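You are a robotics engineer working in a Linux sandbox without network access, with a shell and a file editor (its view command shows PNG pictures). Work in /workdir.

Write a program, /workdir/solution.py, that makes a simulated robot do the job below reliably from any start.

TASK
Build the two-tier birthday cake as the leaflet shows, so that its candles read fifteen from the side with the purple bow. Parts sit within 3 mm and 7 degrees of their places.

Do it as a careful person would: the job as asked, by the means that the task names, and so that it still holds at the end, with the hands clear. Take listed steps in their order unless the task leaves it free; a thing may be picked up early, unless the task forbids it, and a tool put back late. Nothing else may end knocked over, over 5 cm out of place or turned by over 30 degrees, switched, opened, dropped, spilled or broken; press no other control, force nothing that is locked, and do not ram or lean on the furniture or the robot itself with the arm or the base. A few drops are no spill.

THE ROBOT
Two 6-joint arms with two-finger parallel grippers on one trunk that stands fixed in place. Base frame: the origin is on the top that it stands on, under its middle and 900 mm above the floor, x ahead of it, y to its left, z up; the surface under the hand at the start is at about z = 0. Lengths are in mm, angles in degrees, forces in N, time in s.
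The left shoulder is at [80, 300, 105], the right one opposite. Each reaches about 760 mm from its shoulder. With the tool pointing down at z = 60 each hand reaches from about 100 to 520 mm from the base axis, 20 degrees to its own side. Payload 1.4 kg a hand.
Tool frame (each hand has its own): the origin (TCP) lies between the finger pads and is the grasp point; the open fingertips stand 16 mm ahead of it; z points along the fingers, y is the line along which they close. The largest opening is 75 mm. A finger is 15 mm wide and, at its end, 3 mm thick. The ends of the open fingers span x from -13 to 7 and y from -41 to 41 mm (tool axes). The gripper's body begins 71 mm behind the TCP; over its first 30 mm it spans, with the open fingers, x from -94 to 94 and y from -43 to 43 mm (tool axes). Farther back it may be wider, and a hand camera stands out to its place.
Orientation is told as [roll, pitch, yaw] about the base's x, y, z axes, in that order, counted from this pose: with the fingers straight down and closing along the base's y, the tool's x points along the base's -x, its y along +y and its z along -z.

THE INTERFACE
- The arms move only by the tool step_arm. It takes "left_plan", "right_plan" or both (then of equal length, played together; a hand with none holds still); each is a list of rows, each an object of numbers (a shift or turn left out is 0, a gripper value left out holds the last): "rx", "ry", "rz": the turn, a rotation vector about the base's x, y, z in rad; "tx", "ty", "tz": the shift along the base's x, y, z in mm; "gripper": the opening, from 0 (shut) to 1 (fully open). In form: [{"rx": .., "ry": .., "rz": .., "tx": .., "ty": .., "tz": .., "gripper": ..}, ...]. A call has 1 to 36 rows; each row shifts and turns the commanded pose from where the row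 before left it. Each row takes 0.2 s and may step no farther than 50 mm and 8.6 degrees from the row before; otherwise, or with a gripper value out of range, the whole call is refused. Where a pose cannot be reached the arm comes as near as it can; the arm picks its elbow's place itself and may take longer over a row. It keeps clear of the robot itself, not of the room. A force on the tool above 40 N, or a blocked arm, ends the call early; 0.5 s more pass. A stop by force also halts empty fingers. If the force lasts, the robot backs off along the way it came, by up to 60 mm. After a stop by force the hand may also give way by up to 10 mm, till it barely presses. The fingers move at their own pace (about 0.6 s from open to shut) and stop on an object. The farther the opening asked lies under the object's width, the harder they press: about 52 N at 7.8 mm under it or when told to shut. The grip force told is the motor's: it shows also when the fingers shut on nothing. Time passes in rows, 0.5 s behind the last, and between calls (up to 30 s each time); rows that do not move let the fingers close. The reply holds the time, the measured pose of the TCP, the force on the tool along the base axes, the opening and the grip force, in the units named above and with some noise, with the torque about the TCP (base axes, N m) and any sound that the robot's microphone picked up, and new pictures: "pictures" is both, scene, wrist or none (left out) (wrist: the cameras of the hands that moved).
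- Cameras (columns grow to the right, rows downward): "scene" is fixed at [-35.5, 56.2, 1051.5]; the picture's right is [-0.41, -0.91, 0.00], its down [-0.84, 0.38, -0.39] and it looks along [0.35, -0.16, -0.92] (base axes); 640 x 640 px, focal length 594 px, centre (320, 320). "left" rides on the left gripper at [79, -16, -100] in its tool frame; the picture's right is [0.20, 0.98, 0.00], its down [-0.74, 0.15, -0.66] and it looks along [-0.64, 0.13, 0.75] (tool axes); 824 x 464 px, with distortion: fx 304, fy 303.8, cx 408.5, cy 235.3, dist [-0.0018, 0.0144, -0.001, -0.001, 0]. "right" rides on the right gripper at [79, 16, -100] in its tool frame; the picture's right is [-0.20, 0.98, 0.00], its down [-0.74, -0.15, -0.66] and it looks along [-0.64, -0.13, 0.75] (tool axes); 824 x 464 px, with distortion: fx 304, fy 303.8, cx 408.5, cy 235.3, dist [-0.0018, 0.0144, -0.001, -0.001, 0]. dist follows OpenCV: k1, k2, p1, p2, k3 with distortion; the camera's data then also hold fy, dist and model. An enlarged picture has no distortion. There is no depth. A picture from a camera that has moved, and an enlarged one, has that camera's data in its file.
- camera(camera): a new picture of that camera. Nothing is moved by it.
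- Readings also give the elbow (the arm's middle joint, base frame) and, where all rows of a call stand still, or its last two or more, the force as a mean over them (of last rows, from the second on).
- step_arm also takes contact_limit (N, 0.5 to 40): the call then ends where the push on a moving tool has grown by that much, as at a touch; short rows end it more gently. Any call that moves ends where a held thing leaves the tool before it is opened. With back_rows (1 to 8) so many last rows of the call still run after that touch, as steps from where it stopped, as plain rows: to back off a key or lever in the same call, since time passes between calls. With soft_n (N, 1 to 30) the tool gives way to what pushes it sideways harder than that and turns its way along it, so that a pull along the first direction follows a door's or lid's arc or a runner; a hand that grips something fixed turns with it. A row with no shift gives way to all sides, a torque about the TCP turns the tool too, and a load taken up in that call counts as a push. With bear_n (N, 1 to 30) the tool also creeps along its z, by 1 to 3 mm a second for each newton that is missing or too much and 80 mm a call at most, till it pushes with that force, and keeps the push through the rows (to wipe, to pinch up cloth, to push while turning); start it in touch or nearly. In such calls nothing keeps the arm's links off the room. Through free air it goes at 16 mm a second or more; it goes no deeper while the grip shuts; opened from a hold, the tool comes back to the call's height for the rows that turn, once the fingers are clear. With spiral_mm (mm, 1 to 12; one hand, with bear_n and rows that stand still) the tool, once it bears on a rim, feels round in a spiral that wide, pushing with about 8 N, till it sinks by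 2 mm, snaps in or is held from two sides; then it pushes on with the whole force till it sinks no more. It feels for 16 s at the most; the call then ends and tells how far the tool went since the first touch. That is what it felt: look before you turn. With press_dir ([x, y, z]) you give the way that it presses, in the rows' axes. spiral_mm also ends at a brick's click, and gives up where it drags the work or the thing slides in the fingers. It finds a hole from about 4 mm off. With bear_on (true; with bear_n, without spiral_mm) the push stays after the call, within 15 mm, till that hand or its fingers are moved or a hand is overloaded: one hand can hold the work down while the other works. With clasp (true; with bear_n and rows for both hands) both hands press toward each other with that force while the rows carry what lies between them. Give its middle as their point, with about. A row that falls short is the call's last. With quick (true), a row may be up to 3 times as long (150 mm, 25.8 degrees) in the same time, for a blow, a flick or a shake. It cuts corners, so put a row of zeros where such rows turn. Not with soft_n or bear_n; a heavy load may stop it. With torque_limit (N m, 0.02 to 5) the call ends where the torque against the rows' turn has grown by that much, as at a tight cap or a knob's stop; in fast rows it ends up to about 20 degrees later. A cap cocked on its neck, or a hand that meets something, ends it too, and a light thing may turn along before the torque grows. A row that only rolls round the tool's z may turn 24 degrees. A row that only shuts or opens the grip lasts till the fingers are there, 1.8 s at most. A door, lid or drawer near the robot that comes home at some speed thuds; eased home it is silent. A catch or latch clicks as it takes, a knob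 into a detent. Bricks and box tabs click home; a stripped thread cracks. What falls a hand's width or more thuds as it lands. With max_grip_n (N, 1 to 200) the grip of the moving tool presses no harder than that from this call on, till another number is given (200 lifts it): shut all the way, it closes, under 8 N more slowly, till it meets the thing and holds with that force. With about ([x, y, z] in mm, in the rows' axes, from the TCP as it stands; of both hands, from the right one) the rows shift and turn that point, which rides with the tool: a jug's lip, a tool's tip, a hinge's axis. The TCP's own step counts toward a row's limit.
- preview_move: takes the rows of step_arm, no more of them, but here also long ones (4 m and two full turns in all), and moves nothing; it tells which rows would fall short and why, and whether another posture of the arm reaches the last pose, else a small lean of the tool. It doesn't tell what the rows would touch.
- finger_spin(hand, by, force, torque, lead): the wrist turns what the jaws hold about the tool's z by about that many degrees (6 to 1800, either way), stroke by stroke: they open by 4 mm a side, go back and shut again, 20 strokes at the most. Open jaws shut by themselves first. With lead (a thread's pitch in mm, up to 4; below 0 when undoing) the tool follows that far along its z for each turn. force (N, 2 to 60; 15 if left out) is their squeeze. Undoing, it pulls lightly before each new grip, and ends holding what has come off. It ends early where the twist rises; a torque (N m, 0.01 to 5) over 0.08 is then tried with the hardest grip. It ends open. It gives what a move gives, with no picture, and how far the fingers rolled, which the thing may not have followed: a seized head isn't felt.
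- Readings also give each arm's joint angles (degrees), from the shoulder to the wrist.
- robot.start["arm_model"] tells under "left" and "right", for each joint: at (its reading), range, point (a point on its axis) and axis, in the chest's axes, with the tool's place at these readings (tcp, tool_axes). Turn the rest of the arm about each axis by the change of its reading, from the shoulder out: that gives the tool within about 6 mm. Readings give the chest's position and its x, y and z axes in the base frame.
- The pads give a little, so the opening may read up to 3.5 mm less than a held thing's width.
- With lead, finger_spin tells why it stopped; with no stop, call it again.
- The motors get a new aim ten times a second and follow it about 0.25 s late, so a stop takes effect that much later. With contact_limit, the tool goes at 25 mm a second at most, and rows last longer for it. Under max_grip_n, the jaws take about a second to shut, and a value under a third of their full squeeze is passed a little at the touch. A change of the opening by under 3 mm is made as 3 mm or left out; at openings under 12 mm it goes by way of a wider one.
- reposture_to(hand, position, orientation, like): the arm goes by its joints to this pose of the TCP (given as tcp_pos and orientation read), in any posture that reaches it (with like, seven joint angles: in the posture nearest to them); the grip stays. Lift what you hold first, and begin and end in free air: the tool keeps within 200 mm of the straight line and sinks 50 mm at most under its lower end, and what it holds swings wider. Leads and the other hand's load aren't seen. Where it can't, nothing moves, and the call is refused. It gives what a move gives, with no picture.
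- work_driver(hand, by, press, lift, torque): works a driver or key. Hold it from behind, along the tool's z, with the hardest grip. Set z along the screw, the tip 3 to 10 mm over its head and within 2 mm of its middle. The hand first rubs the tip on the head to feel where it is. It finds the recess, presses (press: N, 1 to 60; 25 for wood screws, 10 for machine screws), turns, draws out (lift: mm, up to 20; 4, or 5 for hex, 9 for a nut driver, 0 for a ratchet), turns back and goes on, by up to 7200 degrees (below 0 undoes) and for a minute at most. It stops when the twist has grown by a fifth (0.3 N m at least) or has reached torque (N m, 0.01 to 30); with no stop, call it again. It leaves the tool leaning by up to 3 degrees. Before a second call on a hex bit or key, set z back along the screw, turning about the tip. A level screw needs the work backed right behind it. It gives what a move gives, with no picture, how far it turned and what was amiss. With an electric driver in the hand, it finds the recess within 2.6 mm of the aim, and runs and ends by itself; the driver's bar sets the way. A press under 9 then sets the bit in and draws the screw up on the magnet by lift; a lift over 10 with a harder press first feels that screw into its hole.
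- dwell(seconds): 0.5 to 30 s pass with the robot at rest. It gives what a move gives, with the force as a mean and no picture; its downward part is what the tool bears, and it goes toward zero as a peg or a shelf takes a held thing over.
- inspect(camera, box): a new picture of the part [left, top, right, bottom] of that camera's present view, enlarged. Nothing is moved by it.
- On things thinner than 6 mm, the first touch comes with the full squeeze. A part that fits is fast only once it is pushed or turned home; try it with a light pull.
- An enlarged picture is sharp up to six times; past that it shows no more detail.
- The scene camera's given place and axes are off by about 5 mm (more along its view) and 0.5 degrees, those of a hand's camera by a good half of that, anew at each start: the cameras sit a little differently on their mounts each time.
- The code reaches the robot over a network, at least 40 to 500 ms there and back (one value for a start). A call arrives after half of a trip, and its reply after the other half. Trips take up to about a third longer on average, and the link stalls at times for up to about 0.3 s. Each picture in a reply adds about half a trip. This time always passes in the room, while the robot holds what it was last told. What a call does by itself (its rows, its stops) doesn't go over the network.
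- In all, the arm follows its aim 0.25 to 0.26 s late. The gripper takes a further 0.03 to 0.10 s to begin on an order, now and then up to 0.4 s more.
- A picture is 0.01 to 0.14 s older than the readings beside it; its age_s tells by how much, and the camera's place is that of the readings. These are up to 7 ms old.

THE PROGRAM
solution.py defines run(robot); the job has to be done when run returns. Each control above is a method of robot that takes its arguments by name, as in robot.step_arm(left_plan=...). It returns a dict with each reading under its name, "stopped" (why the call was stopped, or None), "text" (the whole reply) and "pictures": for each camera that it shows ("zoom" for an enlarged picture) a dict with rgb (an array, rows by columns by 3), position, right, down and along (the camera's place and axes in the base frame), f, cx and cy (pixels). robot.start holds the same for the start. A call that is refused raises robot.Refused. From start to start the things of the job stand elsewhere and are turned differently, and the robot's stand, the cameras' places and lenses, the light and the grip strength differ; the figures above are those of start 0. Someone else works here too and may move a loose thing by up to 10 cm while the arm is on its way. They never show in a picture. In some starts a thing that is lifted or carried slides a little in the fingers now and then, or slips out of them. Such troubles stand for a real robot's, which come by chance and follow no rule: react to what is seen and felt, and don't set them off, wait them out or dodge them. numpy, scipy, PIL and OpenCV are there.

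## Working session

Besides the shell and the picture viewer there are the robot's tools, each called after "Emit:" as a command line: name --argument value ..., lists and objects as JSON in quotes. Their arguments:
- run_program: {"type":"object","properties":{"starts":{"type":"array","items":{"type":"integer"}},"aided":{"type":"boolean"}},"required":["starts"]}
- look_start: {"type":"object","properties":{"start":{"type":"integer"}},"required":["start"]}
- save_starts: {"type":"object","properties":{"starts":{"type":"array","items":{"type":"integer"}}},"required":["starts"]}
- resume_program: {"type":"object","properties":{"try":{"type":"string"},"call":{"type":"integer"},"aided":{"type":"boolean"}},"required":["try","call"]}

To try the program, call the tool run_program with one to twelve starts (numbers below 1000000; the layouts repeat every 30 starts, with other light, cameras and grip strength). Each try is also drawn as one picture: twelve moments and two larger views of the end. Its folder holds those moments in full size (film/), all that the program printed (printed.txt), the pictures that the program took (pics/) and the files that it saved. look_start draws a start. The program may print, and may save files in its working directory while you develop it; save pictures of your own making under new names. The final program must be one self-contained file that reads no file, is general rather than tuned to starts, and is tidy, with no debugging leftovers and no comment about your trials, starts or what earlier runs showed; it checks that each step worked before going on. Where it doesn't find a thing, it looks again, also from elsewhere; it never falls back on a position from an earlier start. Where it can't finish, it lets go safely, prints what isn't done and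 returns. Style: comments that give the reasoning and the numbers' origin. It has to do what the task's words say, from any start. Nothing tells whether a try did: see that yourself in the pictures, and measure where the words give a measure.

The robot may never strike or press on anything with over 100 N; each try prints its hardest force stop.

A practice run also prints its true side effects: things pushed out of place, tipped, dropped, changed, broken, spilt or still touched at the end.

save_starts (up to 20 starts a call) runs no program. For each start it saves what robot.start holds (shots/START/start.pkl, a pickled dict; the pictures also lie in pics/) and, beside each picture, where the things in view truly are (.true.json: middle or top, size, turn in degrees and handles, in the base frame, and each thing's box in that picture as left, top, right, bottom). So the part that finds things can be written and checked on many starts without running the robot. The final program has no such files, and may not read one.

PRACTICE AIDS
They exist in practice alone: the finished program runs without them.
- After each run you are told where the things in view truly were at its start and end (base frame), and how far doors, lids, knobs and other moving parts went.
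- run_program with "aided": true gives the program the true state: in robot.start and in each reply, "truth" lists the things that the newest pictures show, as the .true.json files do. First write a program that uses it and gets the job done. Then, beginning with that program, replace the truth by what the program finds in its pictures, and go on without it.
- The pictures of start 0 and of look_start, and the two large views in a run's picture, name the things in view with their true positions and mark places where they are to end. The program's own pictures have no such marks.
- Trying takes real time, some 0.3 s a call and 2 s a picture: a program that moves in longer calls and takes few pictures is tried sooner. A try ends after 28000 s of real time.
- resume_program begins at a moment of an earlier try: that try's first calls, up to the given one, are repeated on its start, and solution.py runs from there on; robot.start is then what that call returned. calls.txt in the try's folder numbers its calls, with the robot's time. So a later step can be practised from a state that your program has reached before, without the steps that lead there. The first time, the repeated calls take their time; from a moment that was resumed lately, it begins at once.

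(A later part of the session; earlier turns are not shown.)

Emit:
run_program --starts '[3,32,1,5,6,9,10,11,12,18,20,24]' --aided true

```text
start 3: the program ran to its end; ended at 34 s after 420 calls; force stops 0; side effects: none; picture: runs/013_start3/film.png
truly, at the start (base frame, mm): large pink cake middle [203.0, -19.0, 40.0], turned 0.0 degrees; white cake pillar middle [510.0, 334.0, 57.0], turned -137.0 degrees; white cake pillar middle [521.0, 230.0, 57.0], turned 122.0 degrees; white cake pillar middle [319.0, 224.0, 57.0], turned -110.0 degrees; red rose pick middle [175.0, 356.0, 11.0], turned -67.0 degrees; red rose pick middle [427.0, 241.0, 32.0], turned 178.0 degrees; yellow rose pick middle [558.0, 143.0, 17.0], turned -28.0 degrees; yellow rose pick middle [406.0, 334.0, 21.0], turned 126.0 degrees; small pink cake middle [333.0, -321.0, 73.0], turned -89.0 degrees; purple one candle middle [186.0, -259.0, 44.0], turned -89.0 degrees; purple five candle middle [188.0, -334.0, 44.0], turned -89.0 degrees; dark trimmings board middle [418.0, 255.0, 22.0], turned -90.0 degrees; water bottle cap middle [382.0, 412.0, 7.0], turned -90.0 degrees; dark tier board middle [288.0, -342.0, 15.0], turned -89.0 degrees; leaflet middle [554.0, -113.0, 133.0], turned -91.0 degrees; water bottle middle [678.0, 304.0, 106.0], turned -98.0 degrees
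truly, at the end (base frame, mm): large pink cake middle [203.0, -19.0, 40.0], turned 0.0 degrees; white cake pillar middle [510.0, 334.0, 57.0], turned -137.0 degrees; white cake pillar middle [521.0, 230.0, 57.0], turned 122.0 degrees; white cake pillar middle [319.0, 224.0, 57.0], turned -110.0 degrees; red rose pick middle [175.0, 356.0, 11.0], turned -67.0 degrees; red rose pick middle [427.0, 241.0, 32.0], turned 178.0 degrees; yellow rose pick middle [558.0, 143.0, 17.0], turned -28.0 degrees; yellow rose pick middle [406.0, 334.0, 21.0], turned 126.0 degrees; small pink cake middle [333.0, -321.0, 73.0], turned -89.0 degrees; purple one candle middle [186.0, -259.0, 44.0], turned -89.0 degrees; purple five candle middle [188.0, -334.0, 44.0], turned -89.0 degrees; dark trimmings board middle [418.0, 255.0, 22.0], turned -90.0 degrees; water bottle cap middle [382.0, 412.0, 7.0], turned -90.0 degrees; dark tier board middle [288.0, -342.0, 15.0], turned -89.0 degrees; leaflet middle [554.0, -113.0, 133.0], turned -91.0 degrees; water bottle middle [678.0, 304.0, 106.0], turned -98.0 degrees

start 32: the program ran to its end; ended at 204 s after 69 calls; force stops 0; side effects: none; picture: runs/013_start32/film.png
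truly, at the start (base frame, mm): large pink cake middle [291.0, 67.0, 40.0], turned -93.0 degrees; white cake pillar middle [281.0, 465.0, 57.0], turned 78.0 degrees; white cake pillar middle [430.0, 311.0, 57.0], turned 127.0 degrees; white cake pillar middle [487.0, 495.0, 47.0], turned 133.0 degrees; white cake pillar middle [542.0, 298.0, 57.0], turned 41.0 degrees; red rose pick middle [157.0, 327.0, 22.0], turned -138.0 degrees; red rose pick middle [407.0, 377.0, 21.0], turned -144.0 degrees; yellow rose pick middle [182.0, 232.0, 22.0], turned -95.0 degrees; yellow rose pick middle [514.0, 370.0, 34.0], turned -43.0 degrees; small pink cake middle [317.0, -202.0, 73.0], turned -84.0 degrees; purple one candle middle [166.0, -153.0, 44.0], turned -84.0 degrees; purple five candle middle [173.0, -227.0, 44.0], turned -84.0 degrees; gold crown topper middle [127.0, -101.0, 35.0], turned 34.0 degrees; dark tier board middle [274.0, -226.0, 15.0], turned -84.0 degrees; water bottle cap middle [382.0, 512.0, 7.0], turned -90.0 degrees; purple mug middle [616.0, -341.0, 46.0], turned -20.0 degrees
truly, at the end (base frame, mm): large pink cake middle [291.0, 67.0, 40.0], turned -93.0 degrees; white cake pillar middle [281.0, 465.0, 57.0], turned 78.0 degrees; white cake pillar middle [430.0, 311.0, 57.0], turned 127.0 degrees; white cake pillar middle [487.0, 495.0, 47.0], turned 133.0 degrees; white cake pillar middle [542.0, 298.0, 57.0], turned 41.0 degrees; red rose pick middle [157.0, 327.0, 22.0], turned -138.0 degrees; red rose pick middle [407.0, 377.0, 21.0], turned -144.0 degrees; yellow rose pick middle [182.0, 232.0, 22.0], turned -95.0 degrees; yellow rose pick middle [514.0, 370.0, 34.0], turned -43.0 degrees; small pink cake middle [317.0, -202.0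, 73.0], turned -84.0 degrees; purple one candle middle [166.0, -153.0, 44.0], turned -84.0 degrees; purple five candle middle [173.0, -227.0, 44.0], turned -84.0 degrees; gold crown topper middle [127.0, -101.0, 35.0], turned 34.0 degrees; water bottle cap middle [382.0, 512.0, 7.0], turned -90.0 degrees; dark trimmings board middle [418.0, 355.0, 22.0], turned -90.0 degrees; dark tier board middle [274.0, -226.0, 15.0], turned -84.0 degrees

start 1: the program ran to its end; ended at 216 s after 76 calls; force stops 0; side effects: cake top tier broken; picture: runs/013_start1/film.png
truly, at the start (base frame, mm): large pink cake middle [291.0, 61.0, 40.0], turned -93.0 degrees; white cake pillar middle [602.0, 355.0, 12.0], turned -116.0 degrees; white cake pillar middle [552.0, 425.0, 20.0], turned 95.0 degrees; white cake pillar middle [285.0, 214.0, 47.0], turned -101.0 degrees; white cake pillar middle [427.0, 289.0, 57.0], turned 25.0 degrees; red rose pick middle [667.0, 291.0, 11.0], turned -38.0 degrees; red rose pick middle [520.0, 175.0, 14.0], turned 21.0 degrees; yellow rose pick middle [438.0, 268.0, 32.0], turned 166.0 degrees; yellow rose pick middle [364.0, 479.0, 36.0], turned 100.0 degrees; small pink cake middle [316.0, -252.0, 73.0], turned -86.0 degrees; purple one candle middle [167.0, -199.0, 44.0], turned -86.0 degrees; purple five candle middle [172.0, -273.0, 44.0], turned -86.0 degrees; gold crown topper middle [239.0, -127.0, 19.0], turned -6.0 degrees; dark trimmings board middle [418.0, 355.0, 22.0], turned -90.0 degrees; dark tier board middle [273.0, -276.0, 15.0], turned -86.0 degrees; purple mug middle [612.0, -367.0, 46.0], turned -25.0 degrees
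truly, at the end (base frame, mm): large pink cake middle [291.0, 61.0, 40.0], turned -93.0 degrees; white cake pillar middle [602.0, 355.0, 12.0], turned -116.0 degrees; white cake pillar middle [552.0, 425.0, 20.0], turned 95.0 degrees; white cake pillar middle [285.0, 214.0, 47.0], turned -101.0 degrees; white cake pillar middle [427.0, 289.0, 57.0], turned 25.0 degrees; red rose pick middle [667.0, 291.0, 11.0], turned -38.0 degrees; red rose pick middle [520.0, 175.0, 14.0], turned 21.0 degrees; yellow rose pick middle [438.0, 268.0, 32.0], turned 166.0 degrees; yellow rose pick middle [364.0, 479.0, 36.0], turned 100.0 degrees; small pink cake middle [317.0, -252.0, 73.0], turned -85.0 degrees; purple one candle middle [167.0, -199.0, 44.0], turned -86.0 degrees; purple five candle middle [172.0, -273.0, 44.0], turned -86.0 degrees; gold crown topper middle [239.0, -127.0, 19.0], turned -6.0 degrees; dark tier board middle [273.0, -276.0, 15.0], turned -86.0 degrees; purple mug middle [612.0, -367.0, 46.0], turned -25.0 degrees; leaflet middle [558.0, -14.0, 133.0], turned -90.0 degrees

start 5: the program ran to its end; ended at 200 s after 75 calls; force stops 0; side effects: cake top tier broken; picture: runs/013_start5/film.png
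truly, at the start (base frame, mm): large pink cake middle [293.0, -148.0, 40.0], turned -171.0 degrees; white cake pillar middle [536.0, 62.0, 57.0], turned 28.0 degrees; white cake pillar middle [521.0, 260.0, 57.0], turned 57.0 degrees; white cake pillar middle [558.0, 155.0, 20.0], turned -75.0 degrees; white cake pillar middle [409.0, 189.0, 33.0], turned -93.0 degrees; red rose pick middle [315.0, 292.0, 17.0], turned -162.0 degrees; red rose pick middle [431.0, -8.0, 22.0], turned 18.0 degrees; yellow rose pick middle [262.0, 41.0, 22.0], turned 24.0 degrees; yellow rose pick middle [199.0, 197.0, 15.0], turned -11.0 degrees; small pink cake middle [325.0, -463.0, 73.0], turned -95.0 degrees; purple five candle middle [180.0, -460.0, 44.0], turned -95.0 degrees; gold crown topper middle [303.0, -581.0, 45.0], turned 60.0 degrees; water bottle cap middle [382.0, 312.0, 7.0], turned -90.0 degrees; leaflet middle [547.0, -210.0, 133.0], turned -89.0 degrees; dark trimmings board middle [418.0, 155.0, 22.0], turned -90.0 degrees; dark tier board middle [279.0, -479.0, 15.0], turned -95.0 degrees
truly, at the end (base frame, mm): large pink cake middle [293.0, -148.0, 40.0], turned -171.0 degrees; white cake pillar middle [536.0, 62.0, 57.0], turned 28.0 degrees; white cake pillar middle [521.0, 260.0, 57.0], turned 57.0 degrees; white cake pillar middle [558.0, 155.0, 20.0], turned -75.0 degrees; white cake pillar middle [409.0, 189.0, 33.0], turned -93.0 degrees; red rose pick middle [315.0, 292.0, 17.0], turned -162.0 degrees; red rose pick middle [431.0, -8.0, 22.0], turned 18.0 degrees; yellow rose pick middle [262.0, 41.0, 22.0], turned 24.0 degrees; yellow rose pick middle [199.0, 197.0, 15.0], turned -11.0 degrees; small pink cake middle [321.0, -461.0, 73.0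], turned -91.0 degrees; purple one candle middle [186.0, -386.0, 44.0], turned -95.0 degrees; purple five candle middle [180.0, -460.0, 44.0], turned -95.0 degrees; gold crown topper middle [303.0, -581.0, 45.0], turned 60.0 degrees; dark tier board middle [279.0, -479.0, 15.0], turned -95.0 degrees; purple mug middle [597.0, -619.0, 46.0], turned 2.0 degrees; leaflet middle [547.0, -210.0, 133.0], turned -89.0 degrees

start 6: the program ran to its end; ended at 225 s after 77 calls; force stops 0; side effects: cake top tier broken; picture: runs/013_start6/film.png
truly, at the start (base frame, mm): large pink cake middle [276.0, -161.0, 40.0], turned -97.0 degrees; white cake pillar middle [394.0, 110.0, 57.0], turned -23.0 degrees; white cake pillar middle [441.0, 200.0, 57.0], turned 151.0 degrees; white cake pillar middle [396.0, 167.0, 57.0], turned -106.0 degrees; white cake pillar middle [296.0, 162.0, 57.0], turned -159.0 degrees; red rose pick middle [614.0, 60.0, 11.0], turned -56.0 degrees; red rose pick middle [336.0, -36.0, 11.0], turned -20.0 degrees; yellow rose pick middle [547.0, 269.0, 21.0], turned 164.0 degrees; yellow rose pick middle [307.0, 24.0, 17.0], turned -38.0 degrees; small pink cake middle [338.0, -425.0, 73.0], turned -90.0 degrees; purple one candle middle [193.0, -361.0, 44.0], turned -90.0 degrees; purple five candle middle [193.0, -435.0, 44.0], turned -90.0 degrees; gold crown topper middle [181.0, -572.0, 45.0], turned 11.0 degrees; water bottle cap middle [382.0, 312.0, 7.0], turned -90.0 degrees; leaflet middle [548.0, -220.0, 133.0], turned -90.0 degrees; dark trimmings board middle [418.0, 155.0, 22.0], turned -90.0 degrees
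truly, at the end (base frame, mm): large pink cake middle [276.0, -161.0, 40.0], turned -97.0 degrees; white cake pillar middle [394.0, 110.0, 57.0], turned -23.0 degrees; white cake pillar middle [441.0, 200.0, 57.0], turned 151.0 degrees; white cake pillar middle [396.0, 167.0, 57.0], turned -106.0 degrees; white cake pillar middle [296.0, 162.0, 57.0], turned -159.0 degrees; red rose pick middle [614.0, 60.0, 11.0], turned -56.0 degrees; red rose pick middle [336.0, -36.0, 11.0], turned -20.0 degrees; yellow rose pick middle [547.0, 269.0, 21.0], turned 164.0 degrees; yellow rose pick middle [307.0, 24.0, 17.0], turned -38.0 degrees; small pink cake middle [337.0, -424.0, 73.0], turned -90.0 degrees; purple one candle middle [193.0, -361.0, 44.0], turned -90.0 degrees; purple five candle middle [193.0, -436.0, 44.0], turned -90.0 degrees; gold crown topper middle [181.0, -572.0, 45.0], turned 11.0 degrees; dark tier board middle [293.0, -445.0, 15.0], turned -90.0 degrees; leaflet middle [548.0, -220.0, 133.0], turned -90.0 degrees; purple mug middle [634.0, -590.0, 46.0], turned 1.0 degrees

start 9: the program ran to its end; ended at 147 s after 59 calls; force stops 0; side effects: cake pillar is still touched; picture: runs/013_start9/film.png
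truly, at the start (base frame, mm): large pink cake middle [276.0, 32.0, 40.0], turned -87.0 degrees; white cake pillar middle [519.0, 498.0, 12.0], turned 1.0 degrees; white cake pillar middle [329.0, 321.0, 57.0], turned 160.0 degrees; white cake pillar middle [325.0, 198.0, 57.0], turned -78.0 degrees; white cake pillar middle [403.0, 272.0, 57.0], turned 147.0 degrees; red rose pick middle [300.0, 460.0, 22.0], turned -106.0 degrees; red rose pick middle [516.0, 380.0, 35.0], turned 37.0 degrees; yellow rose pick middle [255.0, 254.0, 22.0], turned 64.0 degrees; yellow rose pick middle [406.0, 393.0, 21.0], turned 57.0 degrees; small pink cake middle [317.0, -294.0, 73.0], turned -87.0 degrees; purple one candle middle [168.0, -235.0, 44.0], turned -87.0 degrees; purple five candle middle [171.0, -310.0, 44.0], turned -87.0 degrees; gold crown topper middle [194.0, -154.0, 14.0], turned -179.0 degrees; dark trimmings board middle [418.0, 305.0, 22.0], turned -90.0 degrees; dark tier board middle [272.0, -315.0, 15.0], turned -87.0 degrees; water bottle cap middle [382.0, 462.0, 7.0], turned -90.0 degrees
truly, at the end (base frame, mm): large pink cake middle [276.0, 32.0, 40.0], turned -87.0 degrees; white cake pillar middle [519.0, 498.0, 12.0], turned 1.0 degrees; white cake pillar middle [329.0, 321.0, 57.0], turned 160.0 degrees; white cake pillar middle [323.0, 199.0, 107.0], turned -78.0 degrees; white cake pillar middle [403.0, 272.0, 57.0], turned 147.0 degrees; red rose pick middle [300.0, 460.0, 22.0], turned -106.0 degrees; red rose pick middle [516.0, 380.0, 35.0], turned 37.0 degrees; yellow rose pick middle [255.0, 254.0, 22.0], turned 64.0 degrees; yellow rose pick middle [406.0, 393.0, 21.0], turned 57.0 degrees; small pink cake middle [317.0, -294.0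, 73.0], turned -87.0 degrees; purple one candle middle [168.0, -235.0, 44.0], turned -87.0 degrees; purple five candle middle [171.0, -310.0, 44.0], turned -87.0 degrees; gold crown topper middle [194.0, -154.0, 14.0], turned -179.0 degrees; dark trimmings board middle [418.0, 305.0, 22.0], turned -90.0 degrees; water bottle cap middle [382.0, 462.0, 7.0], turned -90.0 degrees; leaflet middle [543.0, -57.0, 133.0], turned -90.0 degrees
^^^^^^^^^^^^^^^
  File "solution.py", line 1658, in go
    return self.go(hand, q, width, extra, False)
           ~~~~~~~^^^^^^^^^^^^^^^^^^^^^^^^^^^^^^
  File "solution.py", line 1660, in go
    raise Setback(f"no clear route for the {hand} arm")
<run_path>.Setback: no clear route for the left arm

start 10: the program ran to its end; ended at 223 s after 127 calls; force stops 0; side effects: cake candle one is still touched; picture: runs/013_start10/film.png
truly, at the start (base frame, mm): large pink cake middle [283.0, -143.0, 40.0], turned -91.0 degrees; white cake pillar middle [322.0, 282.0, 57.0], turned -163.0 degrees; white cake pillar middle [426.0, 272.0, 21.0], turned 6.0 degrees; white cake pillar middle [284.0, 265.0, 20.0], turned -46.0 degrees; white cake pillar middle [388.0, 78.0, 57.0], turned -44.0 degrees; red rose pick middle [571.0, 302.0, 11.0], turned 61.0 degrees; red rose pick middle [317.0, 210.0, 34.0], turned 175.0 degrees; yellow rose pick middle [439.0, 315.0, 15.0], turned -160.0 degrees; small pink cake middle [335.0, -439.0, 73.0], turned -90.0 degrees; purple one candle middle [190.0, -373.0, 44.0], turned -90.0 degrees; gold crown topper middle [163.0, -526.0, 45.0], turned -157.0 degrees; water bottle cap middle [381.0, 315.0, 7.0], turned -87.0 degrees; leaflet middle [548.0, -220.0, 133.0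], turned -90.0 degrees; dark trimmings board middle [418.0, 155.0, 22.0], turned -90.0 degrees; dark tier board middle [290.0, -458.0, 15.0], turned -90.0 degrees; water bottle middle [678.0, 204.0, 106.0], turned -98.0 degrees
truly, at the end (base frame, mm): large pink cake middle [283.0, -143.0, 40.0], turned -91.0 degrees; white cake pillar middle [322.0, 282.0, 57.0], turned -163.0 degrees; white cake pillar middle [426.0, 272.0, 21.0], turned 6.0 degrees; white cake pillar middle [284.0, 265.0, 20.0], turned -46.0 degrees; white cake pillar middle [388.0, 78.0, 57.0], turned -44.0 degrees; red rose pick middle [571.0, 302.0, 11.0], turned 61.0 degrees; red rose pick middle [317.0, 210.0, 34.0], turned 175.0 degrees; yellow rose pick middle [439.0, 315.0, 15.0], turned -160.0 degrees; yellow rose pick middle [661.0, 126.0, 22.0], turned -72.0 degrees; small pink cake middle [335.0, -437.0, 73.0], turned -91.0 degrees; purple one candle middle [304.0, -416.0, 130.0], turned -90.0 degrees; purple five candle middle [190.0, -448.0, 44.0], turned -90.0 degrees; gold crown topper middle [163.0, -526.0, 45.0], turned -157.0 degrees; dark tier board middle [290.0, -458.0, 15.0], turned -90.0 degrees; leaflet middle [548.0, -220.0, 133.0], turned -90.0 degrees; purple mug middle [641.0, -575.0, 46.0], turned -36.0 degrees

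start 11: the program ran to its end; ended at 212 s after 126 calls; force stops 0; side effects: cake candle five is still touched; picture: runs/013_start11/film.png
truly, at the start (base frame, mm): large pink cake middle [303.0, -101.0, 40.0], turned -89.0 degrees; white cake pillar middle [556.0, 328.0, 47.0], turned 131.0 degrees; white cake pillar middle [525.0, 74.0, 57.0], turned 17.0 degrees; white cake pillar middle [302.0, 39.0, 42.0], turned -12.0 degrees; white cake pillar middle [376.0, 148.0, 57.0], turned -16.0 degrees; red rose pick middle [308.0, 289.0, 34.0], turned 151.0 degrees; red rose pick middle [430.0, 138.0, 35.0], turned 178.0 degrees; yellow rose pick middle [498.0, 246.0, 21.0], turned 28.0 degrees; yellow rose pick middle [603.0, 179.0, 11.0], turned -178.0 degrees; small pink cake middle [332.0, -368.0, 73.0], turned -91.0 degrees; purple one candle middle [188.0, -302.0, 44.0], turned -91.0 degrees; purple five candle middle [187.0, -376.0, 44.0], turned -91.0 degrees; gold crown topper middle [149.0, -486.0, 45.0], turned 4.0 degrees; water bottle cap middle [382.0, 362.0, 7.0], turned -90.0 degrees; dark trimmings board middle [407.0, 202.0, 22.0], turned -91.0 degrees; dark tier board middle [286.0, -388.0, 15.0], turned -91.0 degrees
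truly, at the end (base frame, mm): large pink cake middle [303.0, -101.0, 40.0], turned -89.0 degrees; white cake pillar middle [556.0, 328.0, 47.0], turned 131.0 degrees; white cake pillar middle [525.0, 74.0, 57.0], turned 17.0 degrees; white cake pillar middle [302.0, 39.0, 42.0], turned -12.0 degrees; red rose pick middle [308.0, 289.0, 34.0], turned 151.0 degrees; yellow rose pick middle [498.0, 246.0, 21.0], turned 28.0 degrees; yellow rose pick middle [603.0, 179.0, 11.0], turned -178.0 degrees; small pink cake middle [331.0, -369.0, 73.0], turned -90.0 degrees; purple one candle middle [188.0, -302.0, 44.0], turned -91.0 degrees; purple five candle middle [301.0, -386.0, 132.0], turned -90.0 degrees; gold crown topper middle [149.0, -486.0, 45.0], turned 4.0 degrees; dark tier board middle [286.0, -388.0, 15.0], turned -91.0 degrees; leaflet middle [548.0, -172.0, 133.0], turned -89.0 degrees; purple mug middle [602.0, -502.0, 46.0], turned 16.0 degrees; dark trimmings board middle [407.0, 202.0, 22.0], turned -91.0 degrees

start 12: the program ran to its end; ended at 215 s after 127 calls; force stops 0; side effects: cake candle one is still touched; picture: runs/013_start12/film.png
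truly, at the start (base frame, mm): large pink cake middle [274.0, -68.0, 40.0], turned -88.0 degrees; white cake pillar middle [569.0, 334.0, 47.0], turned 116.0 degrees; white cake pillar middle [339.0, 393.0, 47.0], turned -161.0 degrees; white cake pillar middle [296.0, 162.0, 27.0], turned 94.0 degrees; white cake pillar middle [384.0, 183.0, 57.0], turned 28.0 degrees; red rose pick middle [420.0, 239.0, 21.0], turned 84.0 degrees; red rose pick middle [149.0, 227.0, 11.0], turned -73.0 degrees; yellow rose pick middle [656.0, 152.0, 11.0], turned 60.0 degrees; yellow rose pick middle [314.0, 190.0, 25.0], turned 87.0 degrees; small pink cake middle [338.0, -325.0, 73.0], turned -90.0 degrees; purple one candle middle [193.0, -261.0, 44.0], turned -90.0 degrees; gold crown topper middle [118.0, -464.0, 14.0], turned -97.0 degrees; dark trimmings board middle [418.0, 255.0, 22.0], turned -90.0 degrees; water bottle cap middle [382.0, 412.0, 7.0], turned -90.0 degrees; dark tier board middle [293.0, -345.0, 15.0], turned -90.0 degrees; leaflet middle [551.0, -138.0, 133.0], turned -89.0 degrees
truly, at the end (base frame, mm): large pink cake middle [274.0, -68.0, 40.0], turned -88.0 degrees; white cake pillar middle [569.0, 334.0, 47.0], turned 116.0 degrees; white cake pillar middle [339.0, 393.0, 47.0], turned -161.0 degrees; white cake pillar middle [296.0, 162.0, 27.0], turned 94.0 degrees; white cake pillar middle [384.0, 183.0, 57.0], turned 28.0 degrees; red rose pick middle [420.0, 239.0, 21.0], turned 84.0 degrees; red rose pick middle [149.0, 227.0, 11.0], turned -73.0 degrees; yellow rose pick middle [656.0, 152.0, 11.0], turned 60.0 degrees; yellow rose pick middle [314.0, 190.0, 25.0], turned 87.0 degrees; small pink cake middle [338.0, -325.0, 73.0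], turned -90.0 degrees; purple one candle middle [308.0, -305.0, 129.0], turned -90.0 degrees; purple five candle middle [193.0, -335.0, 44.0], turned -90.0 degrees; gold crown topper middle [118.0, -464.0, 14.0], turned -97.0 degrees; dark tier board middle [293.0, -345.0, 15.0], turned -90.0 degrees; leaflet middle [551.0, -138.0, 133.0], turned -89.0 degrees; purple mug middle [693.0, -502.0, 46.0], turned 22.0 degrees

start 18: the program ran to its end; ended at 195 s after 103 calls; force stops 0; side effects: cake candle five is still touched; picture: runs/013_start18/film.png
truly, at the start (base frame, mm): large pink cake middle [298.0, -30.0, 40.0], turned -178.0 degrees; white cake pillar middle [409.0, 302.0, 33.0], turned 84.0 degrees; white cake pillar middle [465.0, 459.0, 12.0], turned -175.0 degrees; white cake pillar middle [546.0, 153.0, 57.0], turned -2.0 degrees; white cake pillar middle [325.0, 211.0, 57.0], turned -138.0 degrees; red rose pick middle [424.0, 267.0, 25.0], turned -26.0 degrees; red rose pick middle [617.0, 202.0, 11.0], turned -67.0 degrees; yellow rose pick middle [313.0, 265.0, 21.0], turned -63.0 degrees; yellow rose pick middle [433.0, 181.0, 21.0], turned 33.0 degrees; small pink cake middle [320.0, -327.0, 73.0], turned -86.0 degrees; purple one candle middle [171.0, -272.0, 44.0], turned -86.0 degrees; gold crown topper middle [231.0, -460.0, 45.0], turned 40.0 degrees; dark trimmings board middle [418.0, 255.0, 22.0], turned -90.0 degrees; water bottle cap middle [382.0, 412.0, 7.0], turned -90.0 degrees; dark tier board middle [276.0, -350.0, 15.0], turned -86.0 degrees; leaflet middle [554.0, -144.0, 133.0], turned -92.0 degrees
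truly, at the end (base frame, mm): large pink cake middle [298.0, -30.0, 40.0], turned -178.0 degrees; white cake pillar middle [409.0, 302.0, 33.0], turned 84.0 degrees; white cake pillar middle [465.0, 459.0, 12.0], turned -175.0 degrees; white cake pillar middle [546.0, 153.0, 57.0], turned -2.0 degrees; white cake pillar middle [325.0, 211.0, 57.0], turned -138.0 degrees; red rose pick middle [424.0, 267.0, 25.0], turned -26.0 degrees; red rose pick middle [617.0, 202.0, 11.0], turned -67.0 degrees; yellow rose pick middle [313.0, 265.0, 21.0], turned -63.0 degrees; yellow rose pick middle [433.0, 181.0, 21.0], turned 33.0 degrees; small pink cake middle [319.0, -327.0, 73.0], turned -86.0 degrees; purple one candle middle [171.0, -272.0, 44.0], turned -86.0 degrees; purple five candle middle [292.0, -348.0, 130.0], turned -86.0 degrees; gold crown topper middle [231.0, -460.0, 45.0], turned 40.0 degrees; dark tier board middle [276.0, -350.0, 15.0], turned -86.0 degrees; leaflet middle [554.0, -144.0, 133.0], turned -92.0 degrees; purple mug middle [592.0, -440.0, 46.0], turned -22.0 degrees

start 20: the program ran to its end; ended at 224 s after 117 calls; force stops 0; side effects: cake candle one is still touched; picture: runs/013_start20/film.png
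truly, at the start (base frame, mm): large pink cake middle [272.0, -149.0, 40.0], turned 95.0 degrees; white cake pillar middle [387.0, -37.0, 12.0], turned 36.0 degrees; white cake pillar middle [530.0, 209.0, 57.0], turned -13.0 degrees; white cake pillar middle [296.0, 197.0, 57.0], turned -142.0 degrees; white cake pillar middle [412.0, 179.0, 57.0], turned -130.0 degrees; red rose pick middle [502.0, 3.0, 22.0], turned -87.0 degrees; red rose pick middle [210.0, 20.0, 22.0], turned -146.0 degrees; yellow rose pick middle [229.0, 66.0, 11.0], turned -175.0 degrees; yellow rose pick middle [434.0, 45.0, 25.0], turned 63.0 degrees; small pink cake middle [332.0, -411.0, 73.0], turned -88.0 degrees; purple one candle middle [184.0, -353.0, 44.0], turned -88.0 degrees; gold crown topper middle [118.0, -560.0, 14.0], turned 2.0 degrees; water bottle cap middle [382.0, 312.0, 7.0], turned -90.0 degrees; leaflet middle [558.0, -237.0, 133.0], turned -90.0 degrees; dark trimmings board middle [418.0, 155.0, 22.0], turned -90.0 degrees; dark tier board middle [288.0, -433.0, 15.0], turned -88.0 degrees
truly, at the end (base frame, mm): large pink cake middle [272.0, -149.0, 40.0], turned 95.0 degrees; white cake pillar middle [530.0, 209.0, 57.0], turned -13.0 degrees; white cake pillar middle [296.0, 197.0, 57.0], turned -142.0 degrees; white cake pillar middle [412.0, 179.0, 57.0], turned -130.0 degrees; red rose pick middle [210.0, 20.0, 22.0], turned -146.0 degrees; yellow rose pick middle [229.0, 66.0, 11.0], turned -175.0 degrees; yellow rose pick middle [434.0, 45.0, 25.0], turned 63.0 degrees; small pink cake middle [331.0, -411.0, 72.0], turned -88.0 degrees; purple one candle middle [296.0, -387.0, 114.0], turned -88.0 degrees; purple five candle middle [187.0,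 -428.0, 44.0], turned -88.0 degrees; gold crown topper middle [118.0, -560.0, 14.0], turned 2.0 degrees; dark tier board middle [288.0, -433.0, 15.0], turned -88.0 degrees; leaflet middle [558.0, -237.0, 133.0], turned -90.0 degrees; purple mug middle [607.0, -622.0, 46.0], turned -12.0 degrees; dark trimmings board middle [418.0, 155.0, 22.0], turned -90.0 degrees

start 24: the program ran to its end; ended at 236 s after 105 calls; force stops 0; side effects: cake candle five is still touched; picture: runs/013_start24/film.png
truly, at the start (base frame, mm): large pink cake middle [250.0, -147.0, 40.0], turned -88.0 degrees; white cake pillar middle [440.0, 245.0, 57.0], turned -3.0 degrees; white cake pillar middle [554.0, 225.0, 57.0], turned -92.0 degrees; white cake pillar middle [418.0, 62.0, 57.0], turned 47.0 degrees; white cake pillar middle [510.0, 83.0, 57.0], turned -146.0 degrees; red rose pick middle [534.0, 98.0, 32.0], turned 134.0 degrees; yellow rose pick middle [157.0, 164.0, 15.0], turned -159.0 degrees; yellow rose pick middle [448.0, 73.0, 32.0], turned -79.0 degrees; small pink cake middle [322.0, -441.0, 73.0], turned -83.0 degrees; purple one candle middle [171.0, -395.0, 44.0], turned -83.0 degrees; purple five candle middle [180.0, -469.0, 44.0], turned -83.0 degrees; gold crown topper middle [337.0, -319.0, 20.0], turned 12.0 degrees; water bottle cap middle [382.0, 312.0, 7.0], turned -90.0 degrees; leaflet middle [555.0, -214.0, 133.0], turned -92.0 degrees; dark trimmings board middle [418.0, 155.0, 22.0], turned -90.0 degrees; dark tier board middle [280.0, -466.0, 15.0], turned -83.0 degrees
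truly, at the end (base frame, mm): large pink cake middle [250.0, -147.0, 40.0], turned -88.0 degrees; white cake pillar middle [440.0, 245.0, 57.0], turned -3.0 degrees; white cake pillar middle [418.0, 62.0, 57.0], turned 47.0 degrees; white cake pillar middle [510.0, 83.0, 57.0], turned -146.0 degrees; red rose pick middle [534.0, 98.0, 32.0], turned 134.0 degrees; yellow rose pick middle [448.0, 73.0, 32.0], turned -79.0 degrees; small pink cake middle [320.0, -442.0, 73.0], turned -85.0 degrees; purple one candle middle [171.0, -395.0, 44.0], turned -83.0 degrees; purple five candle middle [295.0, -462.0, 129.0], turned -83.0 degrees; gold crown topper middle [339.0, -319.0, 20.0], turned 6.0 degrees; dark tier board middle [280.0, -466.0, 15.0], turned -83.0 degrees; leaflet middle [555.0, -214.0, 133.0], turned -92.0 degrees; purple mug middle [688.0, -637.0, 46.0], turned -1.0 degrees
```

```bash
cd /workdir; ls; ls runs | tail -20; wc -l src/* exp/tail.py; cat exp/x2.py
```

```text
__pycache__
build
build.py
cal0.py
cal1.py
cm.py
dv.py
exp
fitk.py
g0.py
kin0.py
lg.py
mont.py
pics
rect.py
runs
shots
solution.py
src
start0
surv.py
tmp
tr.py
012_start10
012_start11
012_start12
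012_start18
012_start32
012_start5
012_start6
012_start9
013_start1
013_start10
013_start11
013_start12
013_start18
013_start20
013_start24
013_start3
013_start32
013_start5
013_start6
013_start9
   178 src/a_geo.py
   231 src/b_shapes.py
   430 src/c_vision.py
   318 src/d_find.py
   315 src/e_plan.py
   181 src/f_move.py
   246 src/g_job.py
    74 exp/tail.py
  1973 total

def zoom(job,h,P,half=45):
    v=job.rig.picture(h);u=v.pixels(apply(inv(job.world.camera(v)),P[None]))[0];u=np.clip(u,half,v.size-half-1)
    LOG.inspect(camera=h,box=[int(u[0]-half),int(u[1]-half),int(u[0]+half),int(u[1]+half)]);dump(job.world,f'w{len(LOG.L)-1}.pkl')
def rd(tag,h):
    r=LOG.L[-1][2];print(tag,r[h+'_tcp_pos'],r[h+'_force'],r[h+'_gripper_width'],r[h+'_finger_force'],[(t['centre'],t['tilt'],t['yaw']) for t in r.get('truth',[]) if 'cake' in t['name'] and 'pink' in t['name']])
def direct(job,th,h,seat=None):
    w=job.world;g=Grips.of(th.shape);c=pick_costs(w,h,th,g)
    c=c+(place_costs(w,h,th,g,seat).min(1)[:,None] if seat is not None else 1.2*(1+g.T[...,2,2]))
    k=np.unravel_index(c.argmin(),c.shape);print('cost',c.min(),'lean',np.arccos(-g.T[k][2,2])/DEG,g.width[k[0]]);return Plan(c.min(),h,g.T[k],g.width[k[0]],th.T)
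def _run(robot):
    s=int(os.getcwd().split('start')[-1])
    if s==3:
        rng=np.random.default_rng(0);out=[]
        for it in range(420):
            h=HANDS[it%2];q=rng.uniform([-140,-70,95,-86,-86,-116],[140,50,172,86,86,116])*DEG
            if it%3: q[0]*=.3
            T=forward(h,q)
            while not 30<T[2,3]<330 or np.hypot(*(T[:2,3]-BASE[h][:2]))>300:
                q=rng.uniform([-140,-70,95,-86,-86,-116],[140,50,172,86,86,116])*DEG;q[0]*=.3 if it%3 else 1;T=forward(h,q)
            q0=inverse(h,tool_reading(robot.start,h));mid=np.r_[q[0],HOME[1:]]
            Q=np.vstack([np.linspace(q0,HOME,3),np.linspace(HOME,mid,5)[1:],np.linspace(mid,q,30)[1:]]);st=steps_of(forward(h,Q))
            rows=[dict(zip(("tx","ty","tz","rx","ry","rz"),map(float,x))) for x in st]
            try: out.append((h,Q[1:],LOG.r.preview_move(**{h+'_plan':rows})['text']))
            except Exception as e: out.append((h,Q[1:],'ERR '+str(e)))
        pickle.dump(out,open('pv.pkl','wb'));return
    job=Job(robot);job.survey();w=job.world;sm=job.named(SMALL_CAKE)[0];rig=job.rig
    if s==32:
        for h in HANDS:
            o=OTHER[h];eyes=[];P=BASE[o]+np.array([(0,0,50),(0,100,30),(0,-100,30),(0,0,130)])
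            for k in range(3):
                if job.view_from(h,P,eyes,[UNSEEN],distance=(300,420),rise=(10,70),without=()): job.look(h);eyes.append(w.camera(rig.views[-1])[:3,3]);dump((w,rig.views[-1]),f'v{h}{k}.pkl')
            rig.go(h,PARK[h],extra=[UNSEEN])
        r=LOG.L[-1][2];T=forward('left',HOME);e=Rotation.from_matrix(T[:3,:3]@TOOL_DOWN).as_euler('xyz',degrees=True)
        r=LOG.reposture_to(hand='left',position=T[:3,3].tolist(),orientation=e.tolist());print(r['text'],(inverse('left',tool_reading(r,'left'))-HOME)/DEG)
        rig.read(r);job.arms['left'].aim=T;rig.go('left',PARK['left']);print((job.arms['left'].state.q-PARK['left'])/DEG)
    if s in (1,5,6):
        GRIP_FORCE[SMALL_CAKE]={1:12,5:13.5,6:15}[s];h='right';arm=job.arms[h];T0=sm.T.copy();p=direct(job,sm,h);job.take(sm,p);rd('lifted',h)
        arm.slide(shifted(arm.tool,(0,110,95)),step=15,rest=3);job.look(h,sm);rd('aside',h)
        for tgt,rise in ((T0[:3,3],(30,70)),(w.where(sm)[:3,3],(-5,5))):
            if job.view_from('left',tgt+np.array([(40,40,0),(-40,-40,0),(0,0,0.)]),rise=rise,without=[sm],distance=(200,380)): job.look('left',sm);zoom(job,'left',tgt,100)
        LOG.dwell(seconds=25);job.look(h,sm);rd('dwelt',h);rig.go('left',PARK['left'])
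        arm.slide(shifted(T0,25*UP)@inv(sm.T),step=15);arm.slide(T0@inv(sm.T));w.hand_to(sm,None);job.let_go(h);job.look(h,sm);rd('end',h)
    if s==9:
        ps=find_parts(w,rig.views,[PILLAR]*4,(250,150,6),(450,400,100),np.eye(3)[None]);th=min(ps,key=lambda t:t.T[1,3]);h='left';arm=job.arms[h]
        job.take(th,direct(job,th,h));seat=job.cake.T@pose((0,0,80));c=place_costs(w,h,th,Grips.present(th,24),shifted(seat,3*UP))[0];seat=seat@pose(R=rot(2,ALL_ROUND[c.argmin()]*DEG))
        rig.go(h,w.readings_for(h,shifted(seat,25*UP)@inv(th.T)))
        for d in (3,-10,-20,-30): arm.slide(shifted(seat,d*UP)@inv(th.T),step=3,rest=4);job.look(h,th);rd(f'press {d}',h)
        arm.slide(shifted(seat,30*UP)@inv(th.T));job.look(h,th);rd('end',h)
    if s in (10,11,12,18,20,24):
        B=job.named(BOARDS['right'])[0].T;name='candle 1' if s in(10,12,20) else 'candle 5';cs=[]
        for n,y in (('candle 1',-85),('candle 5',-10)):
            cs.append(w.add(CANDLES[n],B@pose((100,y,12)),(1.5,2)))
        th=cs[name=='candle 5'];h='right';arm=job.arms[h];seat=lambda: sm.T@pose((*SLOTS[name],SMALL_TOP-CANDLE_PEG))
        job.take(th,direct(job,th,h,seat()));tool=lambda ht,o=(0,0): seat()@pose((*o,ht))@inv(th.T);tip=lambda:th.T[:3,3]
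        off=lambda:(inv(seat())@w.where(th))[:3,3]-(0,0,18)
        rig.go(h,w.readings_for(h,tool(36)))
        states=[w.arm_solids(h,ArmState(w.readings_for(h,tool(k)),0,20)) for k in (36,0)]
        seen=job.view_from('left',apply(shifted(seat(),22*UP),th.shape.skin),[apply(tool(0),CAMERA[h][None,:3,3])[0]],states,[th],rise=(15,50),distance=(190,380))
        def both():
            for x in (['left'] if seen else [])+[h]: job.look(x,sm,th)
        w.loosen(th,(1,3));both()
        if seen: zoom(job,'left',w.where(th)[:3,3],30)
        zoom(job,h,w.where(th)[:3,3],40)
        trials=[(0,0),(1.5,0),(-1.5,0),(0,1.5),(0,-1.5),(2.5,0),(0,2.5),(-2.5,0),(0,-2.5)] if s<15 else [(3,0),(0,3),(-3,0),(0,-3),(2,2)]
        for o in trials:
            arm.slide(tool(23,o));both();c=arm.effects(tip())[:3,1];Wt=np.diag([1,1,.3,20,20,20]);Wt[:2,2]=-c[:2]/c[2];n=len(LOG.L)
            m=arm.settle(shifted(tool(18,o),4*c/c[2]),tip(),Wt,.7,8);a=off();n=len(LOG.L)-n
            arm.shift_joints(np.eye(6)[1]*-(a[2]+6)/c[2]);b=off()
            print('trial',o,'miss %.1f n%d'%(m,n),a.round(1),'->',b.round(1),LOG.L[-1][2]['right_force'],'slope',(c/c[2]).round(2))
            if s>15 and b[2]>-3:
                r=LOG.step_arm(right_plan=[{'tx':0}]*3,bear_n={18:3,20:5,24:2}[s],spiral_mm=5,press_dir=[0,0,-1]);rig.read(r)
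                print('  spiral',off().round(1),r['right_force'],[l for l in r['text'].split('\n') if not l.startswith(('left_','right_','time','chest'))],r['time']);arm.aim=tool_reading(r,h);arm.lead*=0
                arm.slide(shifted(arm.tool,22*UP));w.loosen(th,(1,3))
            elif o==(0,0):
                arm.slide(tool(-2),step=5);print('  down',off().round(1),LOG.L[-1][2]['right_force']);both()
            w.loosen(th,(.3,1))
        arm.slide(tool(30));both()
```

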